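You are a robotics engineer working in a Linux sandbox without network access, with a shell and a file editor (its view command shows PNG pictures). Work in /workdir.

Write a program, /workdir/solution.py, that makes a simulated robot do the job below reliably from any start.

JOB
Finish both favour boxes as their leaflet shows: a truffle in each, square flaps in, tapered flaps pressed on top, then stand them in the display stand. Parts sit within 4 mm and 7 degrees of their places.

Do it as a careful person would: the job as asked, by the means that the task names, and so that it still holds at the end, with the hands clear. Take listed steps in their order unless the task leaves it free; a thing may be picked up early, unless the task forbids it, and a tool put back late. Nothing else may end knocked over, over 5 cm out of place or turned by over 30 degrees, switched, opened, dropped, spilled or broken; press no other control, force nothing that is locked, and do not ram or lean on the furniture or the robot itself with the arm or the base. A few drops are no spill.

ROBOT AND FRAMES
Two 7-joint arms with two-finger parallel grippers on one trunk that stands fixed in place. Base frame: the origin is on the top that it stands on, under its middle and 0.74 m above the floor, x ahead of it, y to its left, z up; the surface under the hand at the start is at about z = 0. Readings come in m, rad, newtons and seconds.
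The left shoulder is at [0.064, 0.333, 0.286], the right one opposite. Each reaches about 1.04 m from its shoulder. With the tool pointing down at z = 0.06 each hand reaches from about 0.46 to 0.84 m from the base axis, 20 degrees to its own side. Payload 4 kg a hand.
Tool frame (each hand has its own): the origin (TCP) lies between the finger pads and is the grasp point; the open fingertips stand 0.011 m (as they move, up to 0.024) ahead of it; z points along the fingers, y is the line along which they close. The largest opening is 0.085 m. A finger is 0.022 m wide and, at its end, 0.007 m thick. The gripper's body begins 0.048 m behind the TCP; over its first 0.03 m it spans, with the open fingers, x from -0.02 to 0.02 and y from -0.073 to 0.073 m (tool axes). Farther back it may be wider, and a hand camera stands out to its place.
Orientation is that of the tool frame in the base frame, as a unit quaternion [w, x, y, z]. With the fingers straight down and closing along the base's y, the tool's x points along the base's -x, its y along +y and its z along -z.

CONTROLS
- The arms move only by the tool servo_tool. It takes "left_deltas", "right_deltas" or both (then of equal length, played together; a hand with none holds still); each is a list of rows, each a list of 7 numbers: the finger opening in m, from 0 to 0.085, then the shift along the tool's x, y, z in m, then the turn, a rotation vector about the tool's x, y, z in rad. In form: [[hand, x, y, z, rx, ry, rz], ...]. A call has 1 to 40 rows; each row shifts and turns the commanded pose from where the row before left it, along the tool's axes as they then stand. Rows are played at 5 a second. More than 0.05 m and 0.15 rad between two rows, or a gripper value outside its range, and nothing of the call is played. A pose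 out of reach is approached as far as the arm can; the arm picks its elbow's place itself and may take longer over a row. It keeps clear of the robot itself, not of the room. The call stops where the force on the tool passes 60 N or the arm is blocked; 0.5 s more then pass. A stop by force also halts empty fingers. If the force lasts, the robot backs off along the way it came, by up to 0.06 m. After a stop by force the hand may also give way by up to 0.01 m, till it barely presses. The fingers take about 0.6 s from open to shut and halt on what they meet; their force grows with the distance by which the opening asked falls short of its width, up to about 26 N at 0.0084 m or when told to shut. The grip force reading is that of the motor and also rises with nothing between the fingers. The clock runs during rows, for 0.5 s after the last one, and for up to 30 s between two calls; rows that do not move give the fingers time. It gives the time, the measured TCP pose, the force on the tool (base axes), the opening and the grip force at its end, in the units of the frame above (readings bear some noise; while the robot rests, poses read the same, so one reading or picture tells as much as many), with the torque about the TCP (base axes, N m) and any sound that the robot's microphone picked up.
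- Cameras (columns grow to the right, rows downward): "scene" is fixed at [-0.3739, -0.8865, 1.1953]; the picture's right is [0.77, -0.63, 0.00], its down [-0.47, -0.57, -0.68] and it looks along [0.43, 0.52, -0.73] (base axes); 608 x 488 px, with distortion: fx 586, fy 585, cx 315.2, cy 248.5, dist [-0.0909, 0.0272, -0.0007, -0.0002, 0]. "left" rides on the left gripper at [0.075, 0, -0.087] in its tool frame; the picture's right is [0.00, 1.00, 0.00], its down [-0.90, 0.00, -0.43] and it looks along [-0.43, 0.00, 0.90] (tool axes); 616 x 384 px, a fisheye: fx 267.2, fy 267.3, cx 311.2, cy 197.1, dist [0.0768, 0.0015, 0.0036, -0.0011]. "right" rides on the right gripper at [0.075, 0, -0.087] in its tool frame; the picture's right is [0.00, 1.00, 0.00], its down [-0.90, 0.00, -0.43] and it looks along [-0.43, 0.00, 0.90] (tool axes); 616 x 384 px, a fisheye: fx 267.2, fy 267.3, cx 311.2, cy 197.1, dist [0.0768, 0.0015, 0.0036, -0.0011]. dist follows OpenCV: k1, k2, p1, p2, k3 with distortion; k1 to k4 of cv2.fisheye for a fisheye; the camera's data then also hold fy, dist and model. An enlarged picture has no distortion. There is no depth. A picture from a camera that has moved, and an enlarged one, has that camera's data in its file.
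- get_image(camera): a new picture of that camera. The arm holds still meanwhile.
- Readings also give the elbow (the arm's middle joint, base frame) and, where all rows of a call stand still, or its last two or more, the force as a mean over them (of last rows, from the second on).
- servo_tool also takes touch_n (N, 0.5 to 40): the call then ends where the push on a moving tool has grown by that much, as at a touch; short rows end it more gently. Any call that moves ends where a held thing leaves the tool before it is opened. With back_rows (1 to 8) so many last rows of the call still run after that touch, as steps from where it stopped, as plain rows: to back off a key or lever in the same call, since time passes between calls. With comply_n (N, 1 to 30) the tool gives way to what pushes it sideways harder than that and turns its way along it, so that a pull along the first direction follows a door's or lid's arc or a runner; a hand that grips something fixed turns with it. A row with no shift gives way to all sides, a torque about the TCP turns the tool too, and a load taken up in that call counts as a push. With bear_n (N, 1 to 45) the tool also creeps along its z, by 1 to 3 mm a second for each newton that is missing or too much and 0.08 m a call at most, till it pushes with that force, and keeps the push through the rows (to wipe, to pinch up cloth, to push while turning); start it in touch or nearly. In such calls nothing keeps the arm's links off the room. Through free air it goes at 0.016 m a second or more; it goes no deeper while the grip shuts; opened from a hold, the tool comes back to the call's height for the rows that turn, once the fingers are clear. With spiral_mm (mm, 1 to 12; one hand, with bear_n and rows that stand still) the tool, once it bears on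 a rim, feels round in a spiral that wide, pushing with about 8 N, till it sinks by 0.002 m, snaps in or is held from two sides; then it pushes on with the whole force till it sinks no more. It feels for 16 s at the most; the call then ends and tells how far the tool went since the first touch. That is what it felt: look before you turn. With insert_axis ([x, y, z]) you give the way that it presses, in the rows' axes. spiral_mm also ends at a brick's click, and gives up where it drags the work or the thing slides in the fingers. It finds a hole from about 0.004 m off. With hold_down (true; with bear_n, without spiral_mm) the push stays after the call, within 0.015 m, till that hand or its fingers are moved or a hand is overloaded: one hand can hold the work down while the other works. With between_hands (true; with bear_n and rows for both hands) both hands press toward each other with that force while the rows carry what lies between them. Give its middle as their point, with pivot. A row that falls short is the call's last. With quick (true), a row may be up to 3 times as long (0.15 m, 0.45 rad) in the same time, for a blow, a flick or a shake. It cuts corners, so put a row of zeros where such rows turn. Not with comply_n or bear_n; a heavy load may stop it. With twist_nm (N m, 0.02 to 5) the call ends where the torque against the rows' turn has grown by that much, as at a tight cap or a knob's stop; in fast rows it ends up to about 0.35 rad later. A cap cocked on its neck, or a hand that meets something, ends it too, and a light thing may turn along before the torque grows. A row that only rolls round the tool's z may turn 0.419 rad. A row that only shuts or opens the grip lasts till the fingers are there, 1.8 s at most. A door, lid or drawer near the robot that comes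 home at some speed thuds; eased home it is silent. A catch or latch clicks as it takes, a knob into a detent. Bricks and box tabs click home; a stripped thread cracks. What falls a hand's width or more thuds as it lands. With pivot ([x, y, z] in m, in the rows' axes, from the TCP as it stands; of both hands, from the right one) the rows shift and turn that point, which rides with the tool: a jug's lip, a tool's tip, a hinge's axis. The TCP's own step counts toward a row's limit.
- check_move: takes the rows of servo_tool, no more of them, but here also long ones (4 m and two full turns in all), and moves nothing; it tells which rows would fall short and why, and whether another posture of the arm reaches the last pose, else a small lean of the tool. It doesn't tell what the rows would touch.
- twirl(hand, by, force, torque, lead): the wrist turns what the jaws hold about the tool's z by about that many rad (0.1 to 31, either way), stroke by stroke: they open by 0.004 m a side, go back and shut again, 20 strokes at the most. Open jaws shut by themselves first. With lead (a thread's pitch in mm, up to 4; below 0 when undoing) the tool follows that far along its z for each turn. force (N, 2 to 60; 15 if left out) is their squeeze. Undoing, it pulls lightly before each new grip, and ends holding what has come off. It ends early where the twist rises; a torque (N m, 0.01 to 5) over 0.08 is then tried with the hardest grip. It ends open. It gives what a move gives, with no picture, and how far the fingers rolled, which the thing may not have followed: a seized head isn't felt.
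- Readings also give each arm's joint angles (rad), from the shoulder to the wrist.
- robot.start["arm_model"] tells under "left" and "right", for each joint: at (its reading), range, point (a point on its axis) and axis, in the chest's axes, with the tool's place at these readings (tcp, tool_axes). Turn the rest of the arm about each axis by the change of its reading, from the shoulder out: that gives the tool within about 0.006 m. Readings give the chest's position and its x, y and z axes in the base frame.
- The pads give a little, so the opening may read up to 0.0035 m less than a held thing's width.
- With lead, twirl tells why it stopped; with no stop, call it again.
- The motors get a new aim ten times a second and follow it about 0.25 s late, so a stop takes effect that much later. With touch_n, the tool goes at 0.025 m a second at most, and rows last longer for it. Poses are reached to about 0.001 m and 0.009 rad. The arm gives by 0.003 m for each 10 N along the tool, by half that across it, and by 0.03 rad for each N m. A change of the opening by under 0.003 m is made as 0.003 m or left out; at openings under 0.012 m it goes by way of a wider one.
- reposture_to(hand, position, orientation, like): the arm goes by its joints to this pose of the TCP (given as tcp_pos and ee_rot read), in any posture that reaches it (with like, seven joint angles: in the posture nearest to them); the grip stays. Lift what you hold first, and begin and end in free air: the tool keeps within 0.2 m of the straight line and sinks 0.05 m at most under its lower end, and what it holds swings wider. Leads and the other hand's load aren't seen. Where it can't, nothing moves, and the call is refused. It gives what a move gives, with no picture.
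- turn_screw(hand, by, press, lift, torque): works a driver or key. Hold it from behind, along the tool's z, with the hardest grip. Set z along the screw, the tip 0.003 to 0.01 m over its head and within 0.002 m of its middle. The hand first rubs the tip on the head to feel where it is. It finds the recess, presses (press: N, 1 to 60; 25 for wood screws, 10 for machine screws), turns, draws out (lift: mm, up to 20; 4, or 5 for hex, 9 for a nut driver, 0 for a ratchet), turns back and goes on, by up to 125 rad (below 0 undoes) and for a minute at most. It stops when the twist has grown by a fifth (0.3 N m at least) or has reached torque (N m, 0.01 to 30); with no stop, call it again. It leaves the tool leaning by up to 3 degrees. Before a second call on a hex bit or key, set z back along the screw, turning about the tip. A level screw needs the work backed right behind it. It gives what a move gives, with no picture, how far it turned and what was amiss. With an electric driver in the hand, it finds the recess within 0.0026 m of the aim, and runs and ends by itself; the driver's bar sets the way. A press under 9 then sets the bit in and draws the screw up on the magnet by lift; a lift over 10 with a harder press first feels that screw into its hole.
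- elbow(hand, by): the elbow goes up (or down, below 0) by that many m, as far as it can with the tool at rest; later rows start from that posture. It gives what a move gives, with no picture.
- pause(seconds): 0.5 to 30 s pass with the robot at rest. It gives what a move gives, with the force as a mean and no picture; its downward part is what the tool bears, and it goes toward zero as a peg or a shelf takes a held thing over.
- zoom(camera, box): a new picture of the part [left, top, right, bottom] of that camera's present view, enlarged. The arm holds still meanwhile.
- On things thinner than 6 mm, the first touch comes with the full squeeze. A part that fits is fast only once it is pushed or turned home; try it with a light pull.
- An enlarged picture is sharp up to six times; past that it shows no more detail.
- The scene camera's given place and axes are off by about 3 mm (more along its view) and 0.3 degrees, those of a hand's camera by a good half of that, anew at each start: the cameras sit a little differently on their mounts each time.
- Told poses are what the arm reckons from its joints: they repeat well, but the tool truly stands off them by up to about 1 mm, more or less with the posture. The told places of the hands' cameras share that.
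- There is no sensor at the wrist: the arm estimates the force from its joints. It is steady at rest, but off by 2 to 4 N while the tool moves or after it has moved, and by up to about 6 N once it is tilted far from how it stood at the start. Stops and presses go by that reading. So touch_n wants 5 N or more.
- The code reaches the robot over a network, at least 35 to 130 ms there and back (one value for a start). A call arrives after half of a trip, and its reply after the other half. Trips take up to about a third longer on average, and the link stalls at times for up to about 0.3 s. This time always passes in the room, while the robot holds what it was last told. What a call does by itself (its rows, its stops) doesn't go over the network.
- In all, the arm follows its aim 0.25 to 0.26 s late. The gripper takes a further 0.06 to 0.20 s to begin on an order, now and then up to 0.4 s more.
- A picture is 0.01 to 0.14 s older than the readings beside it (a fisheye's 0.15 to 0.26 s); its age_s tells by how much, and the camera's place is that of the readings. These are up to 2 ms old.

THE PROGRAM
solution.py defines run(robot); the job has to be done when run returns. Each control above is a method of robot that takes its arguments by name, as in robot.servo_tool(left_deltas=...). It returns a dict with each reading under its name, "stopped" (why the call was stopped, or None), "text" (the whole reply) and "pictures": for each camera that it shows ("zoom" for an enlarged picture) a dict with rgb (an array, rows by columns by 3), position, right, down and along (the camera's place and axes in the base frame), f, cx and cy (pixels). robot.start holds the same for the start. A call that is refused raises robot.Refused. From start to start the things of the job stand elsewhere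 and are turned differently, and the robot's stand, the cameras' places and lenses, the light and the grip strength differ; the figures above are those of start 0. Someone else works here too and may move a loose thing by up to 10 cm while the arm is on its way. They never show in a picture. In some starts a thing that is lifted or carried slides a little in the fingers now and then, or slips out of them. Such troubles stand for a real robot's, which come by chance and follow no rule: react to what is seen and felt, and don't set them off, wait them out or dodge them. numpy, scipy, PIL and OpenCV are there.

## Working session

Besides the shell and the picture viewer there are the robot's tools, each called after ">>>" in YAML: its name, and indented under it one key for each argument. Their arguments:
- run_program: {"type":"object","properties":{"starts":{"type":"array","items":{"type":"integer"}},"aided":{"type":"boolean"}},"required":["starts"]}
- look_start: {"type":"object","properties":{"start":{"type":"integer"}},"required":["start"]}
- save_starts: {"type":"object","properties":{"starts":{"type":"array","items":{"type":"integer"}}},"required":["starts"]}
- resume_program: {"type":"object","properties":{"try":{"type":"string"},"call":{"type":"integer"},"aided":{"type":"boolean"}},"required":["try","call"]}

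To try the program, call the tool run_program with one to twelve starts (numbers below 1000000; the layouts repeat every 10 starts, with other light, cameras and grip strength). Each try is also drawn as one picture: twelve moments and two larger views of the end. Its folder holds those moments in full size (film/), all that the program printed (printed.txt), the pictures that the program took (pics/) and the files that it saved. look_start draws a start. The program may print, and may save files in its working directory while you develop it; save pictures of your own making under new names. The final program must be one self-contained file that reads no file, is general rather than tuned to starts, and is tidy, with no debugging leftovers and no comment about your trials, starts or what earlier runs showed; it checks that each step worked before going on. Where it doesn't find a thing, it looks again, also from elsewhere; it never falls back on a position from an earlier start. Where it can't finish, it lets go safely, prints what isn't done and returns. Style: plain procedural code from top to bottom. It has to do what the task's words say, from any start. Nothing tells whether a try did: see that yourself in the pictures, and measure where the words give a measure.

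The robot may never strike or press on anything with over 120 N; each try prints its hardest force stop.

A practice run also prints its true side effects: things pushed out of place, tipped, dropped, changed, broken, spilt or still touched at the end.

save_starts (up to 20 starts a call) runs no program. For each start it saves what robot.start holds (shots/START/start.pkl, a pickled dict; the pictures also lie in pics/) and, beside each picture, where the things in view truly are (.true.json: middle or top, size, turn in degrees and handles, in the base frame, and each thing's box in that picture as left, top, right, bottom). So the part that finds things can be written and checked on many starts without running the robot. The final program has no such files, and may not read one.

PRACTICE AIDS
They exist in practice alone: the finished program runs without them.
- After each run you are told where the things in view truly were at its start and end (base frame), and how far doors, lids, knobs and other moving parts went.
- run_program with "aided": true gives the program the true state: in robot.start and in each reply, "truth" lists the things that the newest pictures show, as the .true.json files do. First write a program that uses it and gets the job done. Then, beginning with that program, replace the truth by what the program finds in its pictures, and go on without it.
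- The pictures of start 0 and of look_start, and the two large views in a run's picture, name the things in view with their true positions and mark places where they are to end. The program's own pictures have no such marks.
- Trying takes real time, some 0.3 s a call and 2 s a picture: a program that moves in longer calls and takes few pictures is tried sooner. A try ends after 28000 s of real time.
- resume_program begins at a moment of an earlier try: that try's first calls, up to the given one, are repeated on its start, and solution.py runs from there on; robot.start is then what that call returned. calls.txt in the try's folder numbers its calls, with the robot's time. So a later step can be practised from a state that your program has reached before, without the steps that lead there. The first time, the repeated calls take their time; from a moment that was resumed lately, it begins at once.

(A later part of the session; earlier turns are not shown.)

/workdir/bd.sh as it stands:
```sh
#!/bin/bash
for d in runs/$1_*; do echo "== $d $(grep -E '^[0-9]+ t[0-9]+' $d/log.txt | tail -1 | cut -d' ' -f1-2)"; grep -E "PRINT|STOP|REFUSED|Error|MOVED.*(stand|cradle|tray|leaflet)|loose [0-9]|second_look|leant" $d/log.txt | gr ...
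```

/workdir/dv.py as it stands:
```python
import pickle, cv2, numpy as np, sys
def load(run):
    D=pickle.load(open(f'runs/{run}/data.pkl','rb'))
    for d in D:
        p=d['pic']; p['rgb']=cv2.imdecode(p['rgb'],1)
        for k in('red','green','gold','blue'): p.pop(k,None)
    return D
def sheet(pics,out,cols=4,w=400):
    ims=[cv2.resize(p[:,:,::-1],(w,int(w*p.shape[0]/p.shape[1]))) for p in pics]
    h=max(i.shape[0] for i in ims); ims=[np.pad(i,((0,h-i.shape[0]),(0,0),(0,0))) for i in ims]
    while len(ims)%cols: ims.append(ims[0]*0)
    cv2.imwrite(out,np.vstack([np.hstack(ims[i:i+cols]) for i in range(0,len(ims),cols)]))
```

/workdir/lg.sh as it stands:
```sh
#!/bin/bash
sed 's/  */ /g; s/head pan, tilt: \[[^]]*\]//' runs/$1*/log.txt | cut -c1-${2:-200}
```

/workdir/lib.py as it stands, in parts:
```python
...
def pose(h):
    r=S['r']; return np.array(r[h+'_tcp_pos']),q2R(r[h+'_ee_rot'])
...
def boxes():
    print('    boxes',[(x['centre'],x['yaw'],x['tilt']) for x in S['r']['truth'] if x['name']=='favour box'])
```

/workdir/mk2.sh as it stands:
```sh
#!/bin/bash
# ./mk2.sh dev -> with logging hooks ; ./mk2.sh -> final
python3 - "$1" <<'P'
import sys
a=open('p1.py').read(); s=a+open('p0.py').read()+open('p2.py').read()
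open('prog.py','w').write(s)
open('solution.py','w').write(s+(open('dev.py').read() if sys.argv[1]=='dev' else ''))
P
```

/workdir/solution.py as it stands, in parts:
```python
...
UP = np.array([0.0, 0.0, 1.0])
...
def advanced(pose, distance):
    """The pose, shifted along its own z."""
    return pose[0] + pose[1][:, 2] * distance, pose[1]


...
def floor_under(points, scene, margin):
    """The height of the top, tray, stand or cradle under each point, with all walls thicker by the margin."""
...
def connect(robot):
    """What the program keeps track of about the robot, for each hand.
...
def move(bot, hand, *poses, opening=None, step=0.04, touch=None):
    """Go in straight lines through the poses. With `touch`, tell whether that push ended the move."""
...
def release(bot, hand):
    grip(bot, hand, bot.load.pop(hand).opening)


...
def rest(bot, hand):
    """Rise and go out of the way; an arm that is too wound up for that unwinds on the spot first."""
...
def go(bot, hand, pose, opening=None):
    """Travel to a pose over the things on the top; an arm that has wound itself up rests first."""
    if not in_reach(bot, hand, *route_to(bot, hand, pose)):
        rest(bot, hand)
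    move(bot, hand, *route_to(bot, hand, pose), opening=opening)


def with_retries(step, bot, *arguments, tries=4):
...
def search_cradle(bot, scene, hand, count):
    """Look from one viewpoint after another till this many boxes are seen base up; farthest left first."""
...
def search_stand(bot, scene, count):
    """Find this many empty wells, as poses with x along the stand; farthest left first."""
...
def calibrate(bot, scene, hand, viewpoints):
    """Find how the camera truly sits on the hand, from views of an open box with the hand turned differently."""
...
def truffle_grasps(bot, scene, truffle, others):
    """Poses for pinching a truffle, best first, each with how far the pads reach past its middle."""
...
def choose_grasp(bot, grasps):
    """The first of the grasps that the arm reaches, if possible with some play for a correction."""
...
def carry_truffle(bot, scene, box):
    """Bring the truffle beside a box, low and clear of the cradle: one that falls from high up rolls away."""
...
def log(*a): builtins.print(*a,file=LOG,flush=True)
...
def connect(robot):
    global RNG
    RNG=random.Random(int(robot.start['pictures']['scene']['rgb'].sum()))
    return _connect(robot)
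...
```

>>> run_program:
  starts: [75,76,78,79,70]
  aided: true

```text
start 75: the program ran to its end; ended at 412 s after 263 calls; force stops 0; side effects: none; picture: runs/033_start75/film.png
truly, at the start (base frame, m): display stand middle [0.226, -0.173, 0.011], turned -92.0 degrees; favour box middle [0.111, 0.175, 0.07], turned -90.0 degrees; wrapped truffle middle [0.104, -0.164, 0.015], turned -60.0 degrees; favour box middle [0.111, 0.045, 0.07], turned -90.0 degrees; wrapped truffle middle [0.094, -0.222, 0.015], turned -20.0 degrees; folded cream t-shirt middle [0.312, -0.655, 0.031], turned -89.0 degrees; folded cream t-shirt middle [0.315, -0.651, 0.01], turned -91.0 degrees; favour box leaflet middle [0.442, 0.015, 0.133], turned -95.0 degrees; second favour box back square flap middle [0.129, 0.029, 0.143], turned to 6.0 degrees (shut 90.0, open 6.0); second favour box back tapered flap middle [0.133, 0.065, 0.143], turned to -15.0 degrees (shut 90.0, open -15.0); second favour box front tapered flap middle [0.093, 0.025, 0.144], turned to -16.0 degrees (shut 90.0, open -16.0); second favour box front square flap middle [0.096, 0.062, 0.144], turned to 5.0 degrees (shut 90.0, open 5.0); first favour box back square flap middle [0.129, 0.159, 0.143], turned to 6.0 degrees (shut 90.0, open 6.0)
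truly, at the end (base frame, m): display stand middle [0.226, -0.173, 0.011], turned -92.0 degrees; favour box middle [0.112, 0.176, 0.07], turned -90.0 degrees; favour box middle [0.288, -0.1, 0.051], turned -88.0 degrees; wrapped truffle middle [0.322, -0.087, 0.016], turned 8.0 degrees; folded cream t-shirt middle [0.312, -0.655, 0.031], turned -89.0 degrees; folded cream t-shirt middle [0.315, -0.651, 0.01], turned -91.0 degrees; first favour box back tapered flap middle [0.123, 0.185, 0.131], turned to 89.6 degrees (shut 90.0, open -15.0)
truly, parts that move: second favour box back square flap turns from 90 (shut) to 6 (open) degrees: 6 at the start, 6 to 90.1 on the way, 89.6 at the end; second favour box back tapered flap turns from 90 (shut) to -15 (open) degrees: -15 at the start, -15 to 89.6 on the way, 89.6 at the end; second favour box front tapered flap turns from 90 (shut) to -16 (open) degrees: -16 at the start, -16.9 to 90.3 on the way, 89.6 at the end; second favour box front square flap turns from 90 (shut) to 5 (open) degrees: 5 at the start, 5 to 91 on the way, 90.7 at the end; first favour box back square flap turns from 90 (shut) to 6 (open) degrees: 6 at the start, 6 to 90.1 on the way, 89.6 at the end; first favour box back tapered flap turns from 90 (shut) to -15 (open) degrees: -15 at the start, -15 to 89.6 on the way, 89.6 at the end; first favour box front square flap turns from 90 (shut) to 5 (open) degrees: 5 at the start, 5 to 91 on the way, 90.7 at the end; first favour box front tapered flap turns from 90 (shut) to -16 (open) degrees: -16 at the start, -16.6 to 90.3 on the way, 89.6 at the end

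start 76: the program ran to its end; ended at 531 s after 329 calls; force stops 0; side effects: none; picture: runs/033_start76/film.png
truly, at the start (base frame, m): display stand middle [0.211, -0.264, 0.011], turned 86.0 degrees; favour box middle [0.152, 0.177, 0.07], turned -93.0 degrees; wrapped truffle middle [0.045, -0.166, 0.015], turned -62.0 degrees; favour box middle [0.145, 0.047, 0.07], turned -93.0 degrees; wrapped truffle middle [0.056, -0.224, 0.015], turned 151.0 degrees; favour box leaflet middle [0.418, -0.022, 0.133], turned -82.0 degrees; folded cream t-shirt middle [0.312, -0.655, 0.031], turned -89.0 degrees; second favour box back square flap middle [0.162, 0.029, 0.143], turned to 6.0 degrees (shut 90.0, open 6.0); second favour box back tapered flap middle [0.167, 0.065, 0.143], turned to -15.0 degrees (shut 90.0, open -15.0); folded cream t-shirt middle [0.315, -0.651, 0.01], turned -91.0 degrees; second favour box front tapered flap middle [0.125, 0.028, 0.144], turned to -16.0 degrees (shut 90.0, open -16.0); second favour box front square flap middle [0.131, 0.064, 0.144], turned to 5.0 degrees (shut 90.0, open 5.0); first favour box back square flap middle [0.169, 0.159, 0.143], turned to 6.0 degrees (shut 90.0, open 6.0); first favour box back tapered flap middle [0.175, 0.195, 0.143], turned to -15.0 degrees (shut 90.0, open -15.0); first favour box front tapered flap middle [0.133, 0.158, 0.144], turned to -16.0 degrees (shut 90.0, open -16.0); first favour box front square flap middle [0.138, 0.194, 0.144], turned to 5.0 degrees (shut 90.0, open 5.0)
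truly, at the end (base frame, m): display stand middle [0.211, -0.264, 0.011], turned 86.0 degrees; favour box middle [0.216, -0.2, 0.073], turned 86.0 degrees; favour box middle [0.206, -0.331, 0.073], turned 86.0 degrees; wrapped truffle middle [0.221, -0.333, 0.023], turned -32.0 degrees; folded cream t-shirt middle [0.312, -0.655, 0.031], turned -89.0 degrees; folded cream t-shirt middle [0.315, -0.651, 0.01], turned -91.0 degrees
truly, parts that move: second favour box back square flap turns from 90 (shut) to 6 (open) degrees: 6 at the start, 6 to 90.1 on the way, 89.6 at the end; second favour box back tapered flap turns from 90 (shut) to -15 (open) degrees: -15 at the start, -15.1 to 90.1 on the way, 89.7 at the end; second favour box front tapered flap turns from 90 (shut) to -16 (open) degrees: -16 at the start, -16.1 to 90.4 on the way, 89.7 at the end; second favour box front square flap turns from 90 (shut) to 5 (open) degrees: 5 at the start, 5 to 91 on the way, 90.7 at the end; first favour box back square flap turns from 90 (shut) to 6 (open) degrees: 6 at the start, 6 to 90.2 on the way, 89.6 at the end; first favour box back tapered flap turns from 90 (shut) to -15 (open) degrees: -15 at the start, -17.6 to 90 on the way, 89.7 at the end; first favour box front tapered flap turns from 90 (shut) to -16 (open) degrees: -16 at the start, -16.9 to 90.4 on the way, 89.7 at the end; first favour box front square flap turns from 90 (shut) to 5 (open) degrees: 5 at the start, 5 to 91 on the way, 90.7 at the end

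start 78: the program ran to its end; ended at 482 s after 318 calls; force stops 0; side effects: none; picture: runs/033_start78/film.png
truly, at the start (base frame, m): display stand middle [0.231, -0.163, 0.011], turned -95.0 degrees; favour box middle [0.11, 0.176, 0.07], turned -90.0 degrees; wrapped truffle middle [0.098, -0.158, 0.015], turned 17.0 degrees; favour box middle [0.11, 0.046, 0.07], turned -90.0 degrees; wrapped truffle middle [0.096, -0.225, 0.015], turned 0.0 degrees; favour box leaflet middle [0.431, -0.036, 0.133], turned -89.0 degrees; second favour box back square flap middle [0.128, 0.03, 0.143], turned to 6.0 degrees (shut 90.0, open 6.0); folded cream t-shirt middle [0.312, -0.655, 0.031], turned -89.0 degrees; second favour box back tapered flap middle [0.132, 0.066, 0.143], turned to -15.0 degrees (shut 90.0, open -15.0); folded cream t-shirt middle [0.315, -0.651, 0.01], turned -91.0 degrees; second favour box front tapered flap middle [0.092, 0.026, 0.144], turned to -16.0 degrees (shut 90.0, open -16.0); second favour box front square flap middle [0.095, 0.063, 0.144], turned to 5.0 degrees (shut 90.0, open 5.0); first favour box back square flap middle [0.128, 0.16, 0.143], turned to 6.0 degrees (shut 90.0, open 6.0); first favour box back tapered flap middle [0.131, 0.196, 0.143], turned to -15.0 degrees (shut 90.0, open -15.0); first favour box front tapered flap middle [0.092, 0.156, 0.144], turned to -16.0 degrees (shut 90.0, open -16.0); first favour box front square flap middle [0.095, 0.193, 0.144], turned to 5.0 degrees (shut 90.0, open 5.0)
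truly, at the end (base frame, m): display stand middle [0.231, -0.163, 0.011], turned -95.0 degrees; favour box middle [0.291, 0.125, 0.031], turned -5.0 degrees; favour box middle [0.225, -0.229, 0.073], turned 85.0 degrees; wrapped truffle middle [0.237, -0.23, 0.024], turned -157.0 degrees; folded cream t-shirt middle [0.312, -0.655, 0.031], turned -89.0 degrees; folded cream t-shirt middle [0.315, -0.651, 0.01], turned -91.0 degrees
truly, parts that move: second favour box back square flap turns from 90 (shut) to 6 (open) degrees: 6 at the start, 6 to 91 on the way, 90.7 at the end; second favour box back tapered flap turns from 90 (shut) to -15 (open) degrees: -15 at the start, -15.7 to 90.4 on the way, 89.7 at the end; second favour box front tapered flap turns from 90 (shut) to -16 (open) degrees: -16 at the start, -16 to 90 on the way, 89.7 at the end; second favour box front square flap turns from 90 (shut) to 5 (open) degrees: 5 at the start, 5 to 90.1 on the way, 89.6 at the end; first favour box back square flap turns from 90 (shut) to 6 (open) degrees: 6 at the start, 6 to 90.1 on the way, 89.6 at the end; first favour box back tapered flap turns from 90 (shut) to -15 (open) degrees: -15 at the start, -18.5 to 89.6 on the way, 89.6 at the end; first favour box front tapered flap turns from 90 (shut) to -16 (open) degrees: -16 at the start, -16.3 to 90.4 on the way, 89.6 at the end; first favour box front square flap turns from 90 (shut) to 5 (open) degrees: 5 at the start, 5 to 91 on the way, 90.7 at the end

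start 79: the program ran to its end; ended at 457 s after 322 calls; force stops 0; side effects: none; picture: runs/033_start79/film.png
truly, at the start (base frame, m): display stand middle [0.246, -0.179, 0.011], turned -92.0 degrees; favour box middle [0.129, 0.186, 0.07], turned -90.0 degrees; wrapped truffle middle [0.117, -0.178, 0.015], turned -169.0 degrees; favour box middle [0.129, 0.056, 0.07], turned -90.0 degrees; wrapped truffle middle [0.09, -0.229, 0.015], turned -13.0 degrees; favour box leaflet middle [0.436, -0.039, 0.133], turned -93.0 degrees; second favour box back square flap middle [0.147, 0.039, 0.143], turned to 6.0 degrees (shut 90.0, open 6.0); second favour box back tapered flap middle [0.151, 0.076, 0.143], turned to -15.0 degrees (shut 90.0, open -15.0); second favour box front tapered flap middle [0.111, 0.036, 0.144], turned to -16.0 degrees (shut 90.0, open -16.0); second favour box front square flap middle [0.114, 0.072, 0.144], turned to 5.0 degrees (shut 90.0, open 5.0); first favour box back square flap middle [0.147, 0.169, 0.143], turned to 6.0 degrees (shut 90.0, open 6.0); folded cream t-shirt middle [0.312, -0.655, 0.031], turned -89.0 degrees; first favour box back tapered flap middle [0.151, 0.206, 0.143], turned to -15.0 degrees (shut 90.0, open -15.0); first favour box front tapered flap middle [0.111, 0.166, 0.144], turned to -16.0 degrees (shut 90.0, open -16.0); folded cream t-shirt middle [0.315, -0.651, 0.01], turned -91.0 degrees; first favour box front square flap middle [0.115, 0.202, 0.144], turned to 5.0 degrees (shut 90.0, open 5.0)
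truly, at the end (base frame, m): display stand middle [0.246, -0.179, 0.011], turned -92.0 degrees; favour box middle [0.296, 0.038, 0.017], turned -178.0 degrees; favour box middle [0.244, -0.245, 0.073], turned 88.0 degrees; wrapped truffle middle [0.261, -0.245, 0.023], turned -160.0 degrees; folded cream t-shirt middle [0.312, -0.655, 0.031], turned -89.0 degrees; folded cream t-shirt middle [0.315, -0.651, 0.01], turned -91.0 degrees
truly, parts that move: second favour box back square flap turns from 90 (shut) to 6 (open) degrees: 6 at the start, 6 to 91 on the way, 90.7 at the end; second favour box back tapered flap turns from 90 (shut) to -15 (open) degrees: -15 at the start, -19 to 90.4 on the way, 89.7 at the end; second favour box front tapered flap turns from 90 (shut) to -16 (open) degrees: -16 at the start, -23.4 to 90 on the way, 89.7 at the end; second favour box front square flap turns from 90 (shut) to 5 (open) degrees: 5 at the start, 5 to 90.1 on the way, 89.6 at the end; first favour box back square flap turns from 90 (shut) to 6 (open) degrees: 6 at the start, 6 to 90.1 on the way, 89.6 at the end; first favour box back tapered flap turns from 90 (shut) to -15 (open) degrees: -15 at the start, -15.9 to 89.7 on the way, 89.6 at the end; first favour box front tapered flap turns from 90 (shut) to -16 (open) degrees: -16 at the start, -16 to 90.3 on the way, 89.6 at the end; first favour box front square flap turns from 90 (shut) to 5 (open) degrees: 5 at the start, 5 to 91 on the way, 90.7 at the end

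start 70: the program ran to its end; ended at 526 s after 325 calls; force stops 0; side effects: none; picture: runs/033_start70/film.png
truly, at the start (base frame, m): display stand middle [0.209, -0.188, 0.011], turned -84.0 degrees; favour box middle [0.11, 0.181, 0.07], turned -87.0 degrees; wrapped truffle middle [0.079, -0.161, 0.015], turned -96.0 degrees; favour box middle [0.116, 0.051, 0.07], turned -87.0 degrees; wrapped truffle middle [0.041, -0.249, 0.015], turned 18.0 degrees; folded cream t-shirt middle [0.312, -0.655, 0.031], turned -89.0 degrees; folded cream t-shirt middle [0.315, -0.651, 0.01], turned -91.0 degrees; favour box leaflet middle [0.412, 0.061, 0.133], turned -89.0 degrees; second favour box back square flap middle [0.135, 0.035, 0.143], turned to 6.0 degrees (shut 90.0, open 6.0); second favour box back tapered flap middle [0.136, 0.072, 0.143], turned to -15.0 degrees (shut 90.0, open -15.0); second favour box front tapered flap middle [0.098, 0.03, 0.144], turned to -16.0 degrees (shut 90.0, open -16.0); second favour box front square flap middle [0.1, 0.067, 0.144], turned to 5.0 degrees (shut 90.0, open 5.0); first favour box back square flap middle [0.129, 0.165, 0.143], turned to 6.0 degrees (shut 90.0, open 6.0); first favour box front tapered flap middle [0.093, 0.16, 0.144], turned to -16.0 degrees (shut 90.0, open -16.0); first favour box back tapered flap middle [0.131, 0.202, 0.143], turned to -15.0 degrees (shut 90.0, open -15.0); first favour box front square flap middle [0.094, 0.197, 0.144], turned to 5.0 degrees (shut 90.0, open 5.0)
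truly, at the end (base frame, m): display stand middle [0.209, -0.188, 0.011], turned -84.0 degrees; favour box middle [0.201, -0.123, 0.073], turned 96.0 degrees; favour box middle [0.215, -0.253, 0.073], turned 96.0 degrees; wrapped truffle middle [0.212, -0.239, 0.023], turned -29.0 degrees; folded cream t-shirt middle [0.312, -0.655, 0.031], turned -89.0 degrees; folded cream t-shirt middle [0.315, -0.651, 0.01], turned -91.0 degrees
truly, parts that move: second favour box back square flap turns from 90 (shut) to 6 (open) degrees: 6 at the start, 6 to 90.2 on the way, 89.6 at the end; second favour box back tapered flap turns from 90 (shut) to -15 (open) degrees: -15 at the start, -15 to 89.9 on the way, 89.7 at the end; second favour box front tapered flap turns from 90 (shut) to -16 (open) degrees: -16 at the start, -16 to 90.4 on the way, 89.7 at the end; second favour box front square flap turns from 90 (shut) to 5 (open) degrees: 5 at the start, 5 to 91 on the way, 90.7 at the end; first favour box back square flap turns from 90 (shut) to 6 (open) degrees: 6 at the start, 6 to 90.1 on the way, 89.6 at the end; first favour box front tapered flap turns from 90 (shut) to -16 (open) degrees: -16 at the start, -16 to 90.4 on the way, 89.7 at the end; first favour box back tapered flap turns from 90 (shut) to -15 (open) degrees: -15 at the start, -16.4 to 90 on the way, 89.7 at the end; first favour box front square flap turns from 90 (shut) to 5 (open) degrees: 5 at the start, 5 to 91 on the way, 90.7 at the end
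```

```bash
cd /workdir && ./bd.sh 033 260; grep -h " check " runs/033_*/log.txt | cut -d' ' -f3- | sed 's/row [0-9, ]*//g' | cut -c1-70 | sort | uniq -c
```

```text
== runs/033_start70 325 t526
37 t65 l [ 194.5 -132.2 70.7] F [-0.9 -1.1 0.3] w19.1 g0 [ 0.8 0.8 -0.7 1.7 0.6 0.8 -0.4] stopped in row 19 (left hand): the held thing left the tool; the commanded pose is now the measured one STOP stopped in row 19 (left hand): the held thing left the tool; 
 DROP left 10 of 14 [231.8 -20.5 331.3]| loose 44 [260.4 29.4 21.7] tilt 83 h 85 [ 1.4 1.2 -3.3]| -> 0.69 [ 1.2 0.5 -1.2]
 DROP right 32 of 40 [265.9 -27.5 463.1]| loose 49 [285.2 -28.3 21.9] tilt 83 h 81 [ 1.7 0.4 -3.1]| -> 0.64 [ 1.3 0.4 -0.3]|

== runs/033_start75 263 t412
 Trying again: the truffle is no longer in its place.
 DROP right 17 of 23 [270.4 -26.8 480.5]| loose 34 [333.1 -80.6 13. ] tilt 49 h -177 [ 1.6 -2.1 -6. ]| -> 0.66 [ 0.3 -1.4 0.5]| Trying again: the fingers met something on their way down.| loose 39 [334. -78.9 13.3] tilt 50 h -174 [ 2.2 -1.9 -5.9]| -> 0.65 [ 1.

== runs/033_start76 329 t531
 DROP right 7 of 22 [263.8 -40.9 420.6]| loose 31 [304.7 49.5 46.8] tilt 114 h -151 [ 0.7 0.3 -3.2]| -> 0.58 [-0.3 0.4 -3.8]
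 DROP right 18 of 39 [220.2 -50. 330. ]| loose 36 [ 279.6 -125.1 18.6] tilt 83 h 90 [-0.7 0.1 -5.4]| -> 0.73 [-1. 0.1 -0. ]
 DROP left 13 of 14 [231. -20.1 330.6]| loose 53 [245.6 40.2 18.4] tilt 82 h 89 [-0.4 1.4 -6.6]| -> 0.82 [ 0.4 0.1 -2.2]
 DROP right 5 of 6 [246.3 47.1 61.4]| loose 58 [252.5 42.8 18.9] tilt 82 h 88 [ 0. 1.5 -6.1]| -> 0.74 [-0.5 0.2 -1. ]|

== runs/033_start78 318 t482
 DROP right 21 of 23 [269.9 -26.8 480.5]| loose 31 [214. 104.2 34.5] tilt 107 h -51 [0.5 0.4 0.5]| -> 0.59 [-0.3 -0.9 0.8]
 DROP left 4 of 14 [243.6 18.4 386. ]| loose 39 [259.5 66. 22.7] tilt 83 h 97 [-0. 0.5 -2.3]| -> 0.57 [-2.1 -0. -0.3]
 DROP right 10 of 25 [264.5 -40.7 421.4]| loose 53 [302.7 185.2 22.6] tilt 83 h -100 [-0. 0.2 -2.1]| Trying again: the fallen box is out of reach.| loose 57 [302.5 185.4 23. ] tilt 84 h -100 [-0.3 0.4 -1.8]| Trying again: the fallen box is out of reach.| loose

== runs/033_start79 322 t457
 Trying again: the truffle is no longer in its place.
 DROP right 1 of 22 [259.6 -50.1 380.3]| loose 34 [295.3 -6. 27.6] tilt 100 h 175 [ 0.5 -0.5 -6.1]| -> 0.66 [-1.1 -0.8 0.2]
 DROP right 4 of 34 [254. -26.9 303.7]| loose 39 [312.9 -13. 22.6] tilt 83 h 139 [ 0.9 -0.3 -2.2]| -> 0.81 [-0.4 -0.8 -1.3]
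 DROP right 18 of 25 [270.4 -28.1 473.8]| loose 53 [342.6 0.5 21.6] tilt 83 h 176 [ 0.4 -0.5 -3.4]| -> 0.89 [-1.2 -0.3 -1.3]
 DROP right 22 of 27 [261.3 -19.3 490.6]| loose 58 [298.6 -21.3 30.5] tilt 106 h 92 [ 0.6 -0.3 -3.5]| Trying again: the fallen box is out of reach.| loose 62 [298.3 -21.1 31.5] tilt 107 h 92 [ 0.3 -0.1 -2.5]| Trying again: the fallen box is out of reach.| loos

      1 left hand would fall short: (: the arm would meet the robot's body; sh
     17 right hand would fall short: 
      3 right hand would fall short: (: joint 6 at its end (1
      2 right hand would fall short: (: joint 6, 7 at its end (1 is
      2 right hand would fall short: (: joint 6, 7 at its end (1 is a
      1 right hand would fall short: (: the arm would me
      1 right hand would fall short: (: the arm would mee
      1 right hand would fall short: (: the arm would meet th
      2 right hand would fall short: (: the arm would meet the robot'
      7 right hand would fall short: (: the arm would meet the robot's bo
      1 right hand would fall short: (: the arm would meet the robot's body
      1 right hand would fall short: (: the arm would meet the robot's body; 
      4 right hand would fall short: (: the arm would meet the robot's body; s
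```

```bash
cd /workdir && cat > e10.py <<'P'

# ---- practice: set a truffle down in awkward places and take it up again
import random
def print(*a): log('PRINT',*a)
def job(robot):
    bot=connect(robot)
    RNG=random.Random(int(robot.start['pictures']['scene']['rgb'].sum()))
    scene = SimpleNamespace(cradle=None, stand=None, tray=None, boxes=[], stages=["open"], wells=[], displayed=[], failed_pinches=[])
    rest(bot,'right'); rest(bot,'left')
    search_stand(bot,scene,2); search_cradle(bot,scene,'left',2)
    calibrate(bot,scene,'left',(fingers_over,camera_over))
    with_retries(fill,bot,scene,0,tries=8)
    with_retries(pick_truffle,bot,scene)
    c=scene.cradle[0]; s=scene.stand[0]
    spots=[(c[0]+0.045+RNG.uniform(0,0.004),c[1]+RNG.uniform(-0.12,0.12)),(c[0]+0.045+RNG.uniform(0.005,0.03),c[1]+RNG.uniform(-0.12,0.12)),
           (c[0]+RNG.uniform(-0.02,0.02),c[1]-0.138-RNG.uniform(0.015,0.03)),(s[0]+RNG.uniform(-0.04,0.04),s[1]+0.135+RNG.uniform(0.016,0.025)),
           (RNG.uniform(0.28,0.315),RNG.uniform(-0.02,0.2)),(c[0]+RNG.uniform(0.05,0.12),RNG.uniform(0.24,0.3))]
    for x,y in spots:
        t=np.array([x,y,0.012]); t[2]+=floor_under(t[None],scene,0)[0]
        try: pose,d=choose_grasp(bot,truffle_grasps(bot,scene,t,[]))
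        except Trouble: print('SPOT',t*1000,'no grasp'); continue
        print('SPOT',t*1000,'rel cradle',(t-c)[:2]*1000,'depth',round(d*1000))
        move(bot,'left',advanced(bot.aim['left'],-0.1))
        go(bot,'left',advanced(pose,-0.1)); move(bot,'left',(pose[0]+0.002*UP,pose[1]),step=0.01,touch=8)
        release(bot,'left'); move(bot,'left',advanced(pose,-0.1),step=0.02)
        with_retries(pick_truffle,bot,scene,tries=5)
    carry_truffle(bot,scene,scene.boxes[1])
    with_retries(fill,bot,scene,1,tries=8)
    print('DONE')
_run=job
P
./mk2.sh dev && cat e10.py >> solution.py && python3 -c "import solution" && echo ok
```

```text
ok
```

>>> run_program:
  starts: [0,1,4,6]
  aided: true

```text
start 0: the program ran to its end; ended at 373 s after 251 calls; force stops 0; side effects: none; picture: runs/034_start0/film.png
truly, at the start (base frame, m): display stand middle [0.209, -0.188, 0.011], turned -84.0 degrees; favour box middle [0.11, 0.181, 0.07], turned -87.0 degrees; wrapped truffle middle [0.079, -0.161, 0.015], turned -96.0 degrees; favour box middle [0.116, 0.051, 0.07], turned -87.0 degrees; wrapped truffle middle [0.041, -0.249, 0.015], turned 18.0 degrees; folded cream t-shirt middle [0.312, -0.655, 0.031], turned -89.0 degrees; folded cream t-shirt middle [0.315, -0.651, 0.01], turned -91.0 degrees; favour box leaflet middle [0.412, 0.061, 0.133], turned -89.0 degrees; second favour box back square flap middle [0.135, 0.035, 0.143], turned to 6.0 degrees (shut 90.0, open 6.0); second favour box back tapered flap middle [0.136, 0.072, 0.143], turned to -15.0 degrees (shut 90.0, open -15.0); second favour box front tapered flap middle [0.098, 0.03, 0.144], turned to -16.0 degrees (shut 90.0, open -16.0); second favour box front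 square flap middle [0.1, 0.067, 0.144], turned to 5.0 degrees (shut 90.0, open 5.0); first favour box back square flap middle [0.129, 0.165, 0.143], turned to 6.0 degrees (shut 90.0, open 6.0); first favour box front tapered flap middle [0.093, 0.16, 0.144], turned to -16.0 degrees (shut 90.0, open -16.0); first favour box back tapered flap middle [0.131, 0.202, 0.143], turned to -15.0 degrees (shut 90.0, open -15.0); first favour box front square flap middle [0.094, 0.197, 0.144], turned to 5.0 degrees (shut 90.0, open 5.0)
truly, at the end (base frame, m): display stand middle [0.209, -0.189, 0.011], turned -84.0 degrees; favour box middle [0.108, 0.181, 0.07], turned -87.0 degrees; favour box middle [0.116, 0.051, 0.07], turned -87.0 degrees; wrapped truffle middle [0.117, 0.05, 0.072], turned 60.0 degrees; second favour box back square flap middle [0.135, 0.035, 0.143], turned to 6.0 degrees (shut 90.0, open 6.0); second favour box back tapered flap middle [0.137, 0.072, 0.143], turned to -15.5 degrees (shut 90.0, open -15.0); second favour box front square flap middle [0.1, 0.067, 0.144], turned to 5.0 degrees (shut 90.0, open 5.0); second favour box front tapered flap middle [0.098, 0.03, 0.144], turned to -16.0 degrees (shut 90.0, open -16.0); first favour box back square flap middle [0.125, 0.165, 0.144], turned to 6.0 degrees (shut 90.0, open 6.0); first favour box front tapered flap middle [0.089, 0.16, 0.143], turned to -16.1 degrees (shut 90.0, open -16.0); first favour box back tapered flap middle [0.127, 0.202, 0.144], turned to -15.0 degrees (shut 90.0, open -15.0); first favour box front square flap middle [0.09, 0.196, 0.144], turned to 5.0 degrees (shut 90.0, open 5.0); box cradle middle [0.112, 0.116, 0.029], turned -87.0 degrees; favour box leaflet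 middle [0.412, 0.061, 0.133], turned -89.0 degrees; folded cream t-shirt middle [0.312, -0.655, 0.031], turned -89.0 degrees; truffle tray middle [0.059, -0.193, 0.006], turned -84.0 degrees
truly, parts that move: second favour box back square flap turns from 90 (shut) to 6 (open) degrees: 6 at the start, 6 to 6 on the way, 6 at the end; second favour box back tapered flap turns from 90 (shut) to -15 (open) degrees: -15 at the start, -15.5 to -15 on the way, -15.5 at the end; second favour box front tapered flap turns from 90 (shut) to -16 (open) degrees: -16 at the start, -16 to -16 on the way, -16 at the end; second favour box front square flap turns from 90 (shut) to 5 (open) degrees: 5 at the start, 5 to 5 on the way, 5 at the end; first favour box back square flap turns from 90 (shut) to 6 (open) degrees: 6 at the start, 6 to 6 on the way, 6 at the end; first favour box front tapered flap turns from 90 (shut) to -16 (open) degrees: -16 at the start, -16.1 to -16 on the way, -16.1 at the end; first favour box back tapered flap turns from 90 (shut) to -15 (open) degrees: -15 at the start, -15 to -15 on the way, -15 at the end; first favour box front square flap turns from 90 (shut) to 5 (open) degrees: 5 at the start, 5 to 5 on the way, 5 at the end

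start 1: the program ran to its end; ended at 494 s after 353 calls; force stops 0; side effects: none; picture: runs/034_start1/film.png
truly, at the start (base frame, m): display stand middle [0.25, -0.147, 0.011], turned -85.0 degrees; favour box middle [0.113, 0.193, 0.07], turned -88.0 degrees; wrapped truffle middle [0.07, -0.144, 0.015], turned 148.0 degrees; favour box middle [0.118, 0.063, 0.07], turned -88.0 degrees; wrapped truffle middle [0.099, -0.229, 0.015], turned 109.0 degrees; favour box leaflet middle [0.436, -0.043, 0.133], turned -91.0 degrees; second favour box back square flap middle [0.137, 0.047, 0.143], turned to 6.0 degrees (shut 90.0, open 6.0); second favour box back tapered flap middle [0.139, 0.084, 0.143], turned to -15.0 degrees (shut 90.0, open -15.0); second favour box front tapered flap middle [0.101, 0.042, 0.144], turned to -16.0 degrees (shut 90.0, open -16.0); second favour box front square flap middle [0.103, 0.079, 0.144], turned to 5.0 degrees (shut 90.0, open 5.0); first favour box back square flap middle [0.132, 0.177, 0.143], turned to 6.0 degrees (shut 90.0, open 6.0); first favour box back tapered flap middle [0.134, 0.214, 0.143], turned to -15.0 degrees (shut 90.0, open -15.0); first favour box front tapered flap middle [0.095, 0.172, 0.144], turned to -16.0 degrees (shut 90.0, open -16.0); folded cream t-shirt middle [0.312, -0.655, 0.031], turned -89.0 degrees; first favour box front square flap middle [0.097, 0.209, 0.144], turned to 5.0 degrees (shut 90.0, open 5.0); folded cream t-shirt middle [0.315, -0.651, 0.01], turned -91.0 degrees
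truly, at the end (base frame, m): display stand middle [0.25, -0.147, 0.011], turned -85.0 degrees; favour box middle [0.113, 0.193, 0.07], turned -88.0 degrees; favour box middle [0.116, 0.063, 0.07], turned -88.0 degrees; wrapped truffle middle [0.116, 0.062, 0.072], turned 58.0 degrees; second favour box back tapered flap middle [0.136, 0.084, 0.143], turned to -15.9 degrees (shut 90.0, open -15.0); second favour box back square flap middle [0.133, 0.047, 0.144], turned to 6.0 degrees (shut 90.0, open 6.0); second favour box front square flap middle [0.099, 0.079, 0.144], turned to 5.0 degrees (shut 90.0, open 5.0); second favour box front tapered flap middle [0.097, 0.042, 0.143], turned to -16.0 degrees (shut 90.0, open -16.0); first favour box back square flap middle [0.132, 0.177, 0.143], turned to 6.0 degrees (shut 90.0, open 6.0); first favour box front tapered flap middle [0.096, 0.172, 0.144], turned to -16.4 degrees (shut 90.0, open -16.0); first favour box back tapered flap middle [0.134, 0.214, 0.143], turned to -15.0 degrees (shut 90.0, open -15.0); first favour box front square flap middle [0.098, 0.209, 0.144], turned to 5.0 degrees (shut 90.0, open 5.0); box cradle middle [0.114, 0.128, 0.029], turned -88.0 degrees; favour box leaflet middle [0.436, -0.043, 0.133], turned -91.0 degrees; folded cream t-shirt middle [0.312, -0.655, 0.031], turned -89.0 degrees; truffle tray middle [0.066, -0.194, 0.006], turned -75.0 degrees
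truly, parts that move: second favour box back square flap turns from 90 (shut) to 6 (open) degrees: 6 at the start, 6 to 6 on the way, 6 at the end; second favour box back tapered flap turns from 90 (shut) to -15 (open) degrees: -15 at the start, -15.9 to -15 on the way, -15.9 at the end; second favour box front tapered flap turns from 90 (shut) to -16 (open) degrees: -16 at the start, -16 to -16 on the way, -16 at the end; second favour box front square flap turns from 90 (shut) to 5 (open) degrees: 5 at the start, 5 to 5 on the way, 5 at the end; first favour box back square flap turns from 90 (shut) to 6 (open) degrees: 6 at the start, 6 to 6 on the way, 6 at the end; first favour box back tapered flap turns from 90 (shut) to -15 (open) degrees: -15 at the start, -15 to -15 on the way, -15 at the end; first favour box front tapered flap turns from 90 (shut) to -16 (open) degrees: -16 at the start, -16.4 to -16 on the way, -16.4 at the end; first favour box front square flap turns from 90 (shut) to 5 (open) degrees: 5 at the start, 5 to 5 on the way, 5 at the end

start 4: the program ran to its end; ended at 259 s after 150 calls; force stops 0; side effects: none; picture: runs/034_start4/film.png
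truly, at the start (base frame, m): display stand middle [0.247, -0.251, 0.011], turned -83.0 degrees; favour box middle [0.152, 0.176, 0.07], turned -93.0 degrees; wrapped truffle middle [0.031, -0.179, 0.015], turned 20.0 degrees; favour box middle [0.146, 0.046, 0.07], turned -93.0 degrees; wrapped truffle middle [0.114, -0.265, 0.011], turned -160.0 degrees; favour box leaflet middle [0.444, -0.047, 0.133], turned -94.0 degrees; second favour box back square flap middle [0.164, 0.029, 0.143], turned to 6.0 degrees (shut 90.0, open 6.0); second favour box back tapered flap middle [0.169, 0.065, 0.143], turned to -15.0 degrees (shut 90.0, open -15.0); second favour box front tapered flap middle [0.127, 0.027, 0.144], turned to -16.0 degrees (shut 90.0, open -16.0); second favour box front square flap middle [0.132, 0.063, 0.144], turned to 5.0 degrees (shut 90.0, open 5.0); first favour box back square flap middle [0.17, 0.159, 0.143], turned to 6.0 degrees (shut 90.0, open 6.0); first favour box back tapered flap middle [0.175, 0.195, 0.143], turned to -15.0 degrees (shut 90.0, open -15.0); first favour box front tapered flap middle [0.133, 0.157, 0.144], turned to -16.0 degrees (shut 90.0, open -16.0); first favour box front square flap middle [0.138, 0.193, 0.144], turned to 5.0 degrees (shut 90.0, open 5.0); box cradle middle [0.148, 0.111, 0.029], turned -93.0 degrees; folded cream t-shirt middle [0.312, -0.655, 0.031], turned -89.0 degrees
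truly, at the end (base frame, m): display stand middle [0.247, -0.251, 0.011], turned -83.0 degrees; favour box middle [0.15, 0.176, 0.07], turned -93.0 degrees; favour box middle [0.146, 0.046, 0.07], turned -93.0 degrees; wrapped truffle middle [0.246, -0.031, 0.015], turned 129.0 degrees; second favour box back tapered flap middle [0.169, 0.065, 0.143], turned to -15.0 degrees (shut 90.0, open -15.0); second favour box back square flap middle [0.164, 0.029, 0.143], turned to 6.0 degrees (shut 90.0, open 6.0); first favour box back square flap middle [0.165, 0.159, 0.144], turned to 6.0 degrees (shut 90.0, open 6.0); second favour box front square flap middle [0.132, 0.063, 0.144], turned to 5.0 degrees (shut 90.0, open 5.0); first favour box back tapered flap middle [0.172, 0.196, 0.143], turned to -22.7 degrees (shut 90.0, open -15.0); second favour box front tapered flap middle [0.127, 0.027, 0.144], turned to -16.0 degrees (shut 90.0, open -16.0); first favour box front tapered flap middle [0.129, 0.157, 0.143], turned to -16.0 degrees (shut 90.0, open -16.0); first favour box front square flap middle [0.134, 0.193, 0.143], turned to 5.0 degrees (shut 90.0, open 5.0); favour box leaflet middle [0.444, -0.047, 0.133], turned -94.0 degrees; box cradle middle [0.148, 0.111, 0.029], turned -93.0 degrees; folded cream t-shirt middle [0.312, -0.655, 0.031], turned -89.0 degrees; folded cream t-shirt middle [0.315, -0.651, 0.01], turned -91.0 degrees
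truly, parts that move: second favour box back square flap turns from 90 (shut) to 6 (open) degrees: 6 at the start, 6 to 6 on the way, 6 at the end; second favour box back tapered flap turns from 90 (shut) to -15 (open) degrees: -15 at the start, -15 to -15 on the way, -15 at the end; second favour box front tapered flap turns from 90 (shut) to -16 (open) degrees: -16 at the start, -16 to -16 on the way, -16 at the end; second favour box front square flap turns from 90 (shut) to 5 (open) degrees: 5 at the start, 5 to 5 on the way, 5 at the end; first favour box back square flap turns from 90 (shut) to 6 (open) degrees: 6 at the start, 6 to 6 on the way, 6 at the end; first favour box back tapered flap turns from 90 (shut) to -15 (open) degrees: -15 at the start, -22.7 to -15 on the way, -22.7 at the end; first favour box front tapered flap turns from 90 (shut) to -16 (open) degrees: -16 at the start, -16 to -16 on the way, -16 at the end; first favour box front square flap turns from 90 (shut) to 5 (open) degrees: 5 at the start, 5 to 5 on the way, 5 at the end
n go
    move(bot, hand, *route_to(bot, hand, pose), opening=opening)
    ~~~~^^^^^^^^^^^^^^^^^^^^^^^^^^^^^^^^^^^^^^^^^^^^^^^^^^^^^^^^
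  File "solution.py", line 601, in move
    raise Trouble("the held thing slipped out of the fingers")
<run_path>.Trouble: the held thing slipped out of the fingers

start 6: the program ran to its end; ended at 364 s after 232 calls; force stops 0; side effects: none; picture: runs/034_start6/film.png
truly, at the start (base frame, m): display stand middle [0.211, -0.264, 0.011], turned 86.0 degrees; favour box middle [0.152, 0.177, 0.07], turned -93.0 degrees; wrapped truffle middle [0.045, -0.166, 0.015], turned -62.0 degrees; favour box middle [0.144, 0.047, 0.07], turned -93.0 degrees; wrapped truffle middle [0.057, -0.224, 0.015], turned 151.0 degrees; favour box leaflet middle [0.418, -0.022, 0.133], turned -82.0 degrees; second favour box back square flap middle [0.162, 0.029, 0.143], turned to 6.0 degrees (shut 90.0, open 6.0); second favour box back tapered flap middle [0.167, 0.065, 0.143], turned to -15.0 degrees (shut 90.0, open -15.0); second favour box front tapered flap middle [0.125, 0.028, 0.144], turned to -16.0 degrees (shut 90.0, open -16.0); second favour box front square flap middle [0.131, 0.064, 0.144], turned to 5.0 degrees (shut 90.0, open 5.0); folded cream t-shirt middle [0.312, -0.655, 0.031], turned -89.0 degrees; first favour box back square flap middle [0.169, 0.159, 0.143], turned to 6.0 degrees (shut 90.0, open 6.0); folded cream t-shirt middle [0.315, -0.651, 0.01], turned -91.0 degrees; first favour box back tapered flap middle [0.175, 0.195, 0.143], turned to -15.0 degrees (shut 90.0, open -15.0); first favour box front tapered flap middle [0.133, 0.158, 0.144], turned to -16.0 degrees (shut 90.0, open -16.0); first favour box front square flap middle [0.138, 0.194, 0.144], turned to 5.0 degrees (shut 90.0, open 5.0)
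truly, at the end (base frame, m): display stand middle [0.211, -0.264, 0.011], turned 86.0 degrees; favour box middle [0.151, 0.177, 0.07], turned -94.0 degrees; favour box middle [0.145, 0.047, 0.07], turned -93.0 degrees; wrapped truffle middle [0.144, 0.051, 0.072], turned -65.0 degrees; second favour box back tapered flap middle [0.167, 0.066, 0.143], turned to -16.3 degrees (shut 90.0, open -15.0); second favour box back square flap middle [0.162, 0.029, 0.143], turned to 6.0 degrees (shut 90.0, open 6.0); second favour box front square flap middle [0.131, 0.064, 0.144], turned to 5.0 degrees (shut 90.0, open 5.0); second favour box front tapered flap middle [0.125, 0.028, 0.144], turned to -16.0 degrees (shut 90.0, open -16.0); first favour box back square flap middle [0.166, 0.16, 0.144], turned to 6.0 degrees (shut 90.0, open 6.0); first favour box front tapered flap middle [0.129, 0.158, 0.143], turned to -17.8 degrees (shut 90.0, open -16.0); first favour box back tapered flap middle [0.172, 0.196, 0.143], turned to -17.1 degrees (shut 90.0, open -15.0); first favour box front square flap middle [0.135, 0.194, 0.144], turned to 5.0 degrees (shut 90.0, open 5.0); box cradle middle [0.147, 0.112, 0.029], turned -93.0 degrees; favour box leaflet middle [0.43, -0.024, 0.133], turned -85.0 degrees; folded cream t-shirt middle [0.312, -0.655, 0.031], turned -89.0 degrees; folded cream t-shirt middle [0.315, -0.651, 0.01], turned -91.0 degrees
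truly, parts that move: second favour box back square flap turns from 90 (shut) to 6 (open) degrees: 6 at the start, 6 to 6 on the way, 6 at the end; second favour box back tapered flap turns from 90 (shut) to -15 (open) degrees: -15 at the start, -16.3 to -15 on the way, -16.3 at the end; second favour box front tapered flap turns from 90 (shut) to -16 (open) degrees: -16 at the start, -16 to -16 on the way, -16 at the end; second favour box front square flap turns from 90 (shut) to 5 (open) degrees: 5 at the start, 5 to 5 on the way, 5 at the end; first favour box back square flap turns from 90 (shut) to 6 (open) degrees: 6 at the start, 6 to 6 on the way, 6 at the end; first favour box back tapered flap turns from 90 (shut) to -15 (open) degrees: -15 at the start, -17.1 to -15 on the way, -17.1 at the end; first favour box front tapered flap turns from 90 (shut) to -16 (open) degrees: -16 at the start, -17.8 to -16 on the way, -17.8 at the end; first favour box front square flap turns from 90 (shut) to 5 (open) degrees: 5 at the start, 5 to 5 on the way, 5 at the end
```

```bash
cd /workdir && for d in runs/034_*; do echo "== $d"; grep -E "PRINT|pinch depth|STOP|Error|Trouble|MOVED.*(cradle|stand|tray|leaflet|favour)|leant" $d/log.txt | grep -v "as much as" | sed 's/  */ /g; s/PRINT//' | tr '\n' '|' | sed 's/| SPOT/\n SPOT/g' | cut -c1-240; echo; done
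```

```text
== runs/034_start0
 pinch depth 7.0| pinch depth 0.0| pinch depth 7.0
 SPOT [159.4 205.7 12. ] rel cradle [46.5 92.5] depth 5| pinch depth 5.0
 SPOT [180.6 210.7 12. ] rel cradle [67.7 97.6] depth 7| pinch depth 7.0
 SPOT [120.6 -40.8 12. ] rel cradle [ 7.7 -153.9] depth 7| pinch depth 7.0
 SPOT [218. -38.1 12. ] rel cradle [ 105.1 -151.2] depth 7| pinch depth 7.0
 SPOT [298.7 101. 12. ] rel cradle [185.8 -12.1] depth 8| pinch depth 8.0
 SPOT [229.2 254. 12. ] rel cradle [116.3 140.9] depth 8| pinch depth 8.0| DONE|

== runs/034_start1
 pinch depth 2.0| pinch depth 8.0| pinch depth 1.0| pinch depth 8.0
 SPOT [162.6 16.7 12. ] rel cradle [ 47.1 -111.5] depth 5| pinch depth 3.0
 SPOT [190. 14.3 12. ] rel cradle [ 74.5 -113.9] depth 8| pinch depth 7.0
 SPOT [105.1 -36. 12. ] rel cradle [ -10.4 -164.2] depth 8| pinch depth 7.0
 SPOT [267.4 3. 12. ] rel cradle [ 152. -125.1] depth 7| pinch depth 7.0
 SPOT [294.1 134.5 12. ] rel cradle [178.6 6.3] depth 8| pinch depth 8.0
 SPOT [229.9 256.5 12. ] rel cradle [114.4 128.3] depth 8| Trying again: the truffle is no longer in its place.| Trying again: the truffle is no longer in its place.| Trying again: the truffle is no longer in its place.| Trying again: the t

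== runs/034_start4
 pinch depth 7.0| pinch depth 7.0
 SPOT [197.7 131.2 12. ] rel cradle [47.4 17.2] depth 6| pinch depth 7.0
 SPOT [223.9 228.2 12. ] rel cradle [ 73.6 114.1] depth 8| pinch depth 8.0
 SPOT [155.1 -51. 12. ] rel cradle [ 4.8 -165. ] depth 8| pinch depth 7.0
 SPOT [219.3 -92.9 12. ] rel cradle [ 69. -206.9] depth 8| pinch depth 8.0
 SPOT [307.3 100.8 12. ] rel cradle [157. -13.2] depth 8|150 t259 l [297.6 79.9 204.6] F [-0.7 -1.8 -0.3] w19.6 g0 [-0.1 0.7 -1.5 2. 0.8 1.3 1.3] heard: thud stopped in row 15 (left hand): the held thing left the tool; the commanded pose is

== runs/034_start6
 pinch depth 8.0| pinch depth 7.0
 SPOT [199.3 31.2 12. ] rel cradle [ 48.3 -78.2] depth 5| pinch depth 7.0
 SPOT [208.9 61.5 12. ] rel cradle [ 57.9 -47.9] depth 7| pinch depth 7.0
 SPOT [131.7 -57.1 12. ] rel cradle [ -19.3 -166.5] depth 8| pinch depth 8.0
 SPOT [ 203.9 -111.2 12. ] rel cradle [ 52.9 -220.6] depth 8| pinch depth 7.0
 SPOT [292.7 180.6 12. ] rel cradle [141.7 71.2] depth 8| pinch depth 8.0
 SPOT [237.2 272.2 12. ] rel cradle [ 86.2 162.7] depth 8| pinch depth 7.0| DONE|
```

```bash
cd /workdir && ./lg.sh 034_start1 150 | awk '/SPOT \[229.9/{p=1} p' | grep -v " check " | grep -E "PRINT|truffles|MOVED|pinch" | head -24; python3 - <<'P'
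from dv import *
D=load('034_start1')
idx=[i for i,d in enumerate(D) if d['tag'] in('pinch_truffle','search_truffles')]
pz=[i for i in idx if D[i]['tag']=='pinch_truffle']
print([(i,D[i]['tag'][:3]) for i in idx[-26:]])
sel=idx[-26:][:0]
import itertools
k=[i for i in pz][-7:-3]
sheet([D[j]['pic']['rgb'] for i in k[::2] for j in (i-1,i)],'v.png',4,400)
P
```

```text
PRINT SPOT [229.9 256.5 12. ] rel cradle [114.4 128.3] depth 8
 MOVED wrapped truffle [0.241, 0.245, 0.111] 48.0 -> [0.229, 0.257, 0.014] 48.0 10
 truffles 40 [] true [[0.114, 0.194, 0.072], [0.227, 0.261, 0.011]]
 truffles 41 [] true [[0.114, 0.194, 0.072], [0.227, 0.261, 0.011]]
 truffles 42 [[224.0, 251.0, 11.0]] true [[0.114, 0.194, 0.072], [0.227, 0.261, 0.011]]
PRINT Trying again: the truffle is no longer in its place.
 truffles 44 [] true [[0.114, 0.194, 0.072], [0.227, 0.261, 0.011]]
 truffles 45 [] true [[0.114, 0.194, 0.072], [0.227, 0.261, 0.011]]
 truffles 46 [[224.0, 252.0, 11.0]] true [[0.114, 0.194, 0.072], [0.227, 0.261, 0.011]]
PRINT Trying again: the truffle is no longer in its place.
 truffles 48 [] true [[0.114, 0.194, 0.072], [0.227, 0.261, 0.011]]
 truffles 49 [[224.0, 252.0, 11.0]] true [[0.114, 0.194, 0.072], [0.227, 0.261, 0.011]]
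PRINT Trying again: the truffle is no longer in its place.
 truffles 51 [] true [[0.114, 0.194, 0.072], [0.227, 0.261, 0.011]]
 truffles 52 [[224.0, 251.0, 11.0]] true [[0.114, 0.194, 0.072], [0.227, 0.261, 0.011]]
PRINT Trying again: the truffle is no longer in its place.
 truffles 54 [[224.0, 252.0, 11.0]] true [[0.114, 0.194, 0.072], [0.227, 0.261, 0.011]]
 pinch depth 7.0
PRINT DONE
[(31, 'sea'), (32, 'sea'), (33, 'pin'), (34, 'pin'), (35, 'sea'), (36, 'sea'), (37, 'sea'), (38, 'pin'), (39, 'pin'), (40, 'sea'), (41, 'sea'), (42, 'sea'), (43, 'pin'), (44, 'sea'), (45, 'sea'), (46, 'sea'), (47, 'pin'), (48, 'sea'), (49, 'sea'), (50, 'pin'), (51, 'sea'), (52, 'sea'), (53, 'pin'), (54, 'sea'), (55, 'pin'), (56, 'pin')]
```

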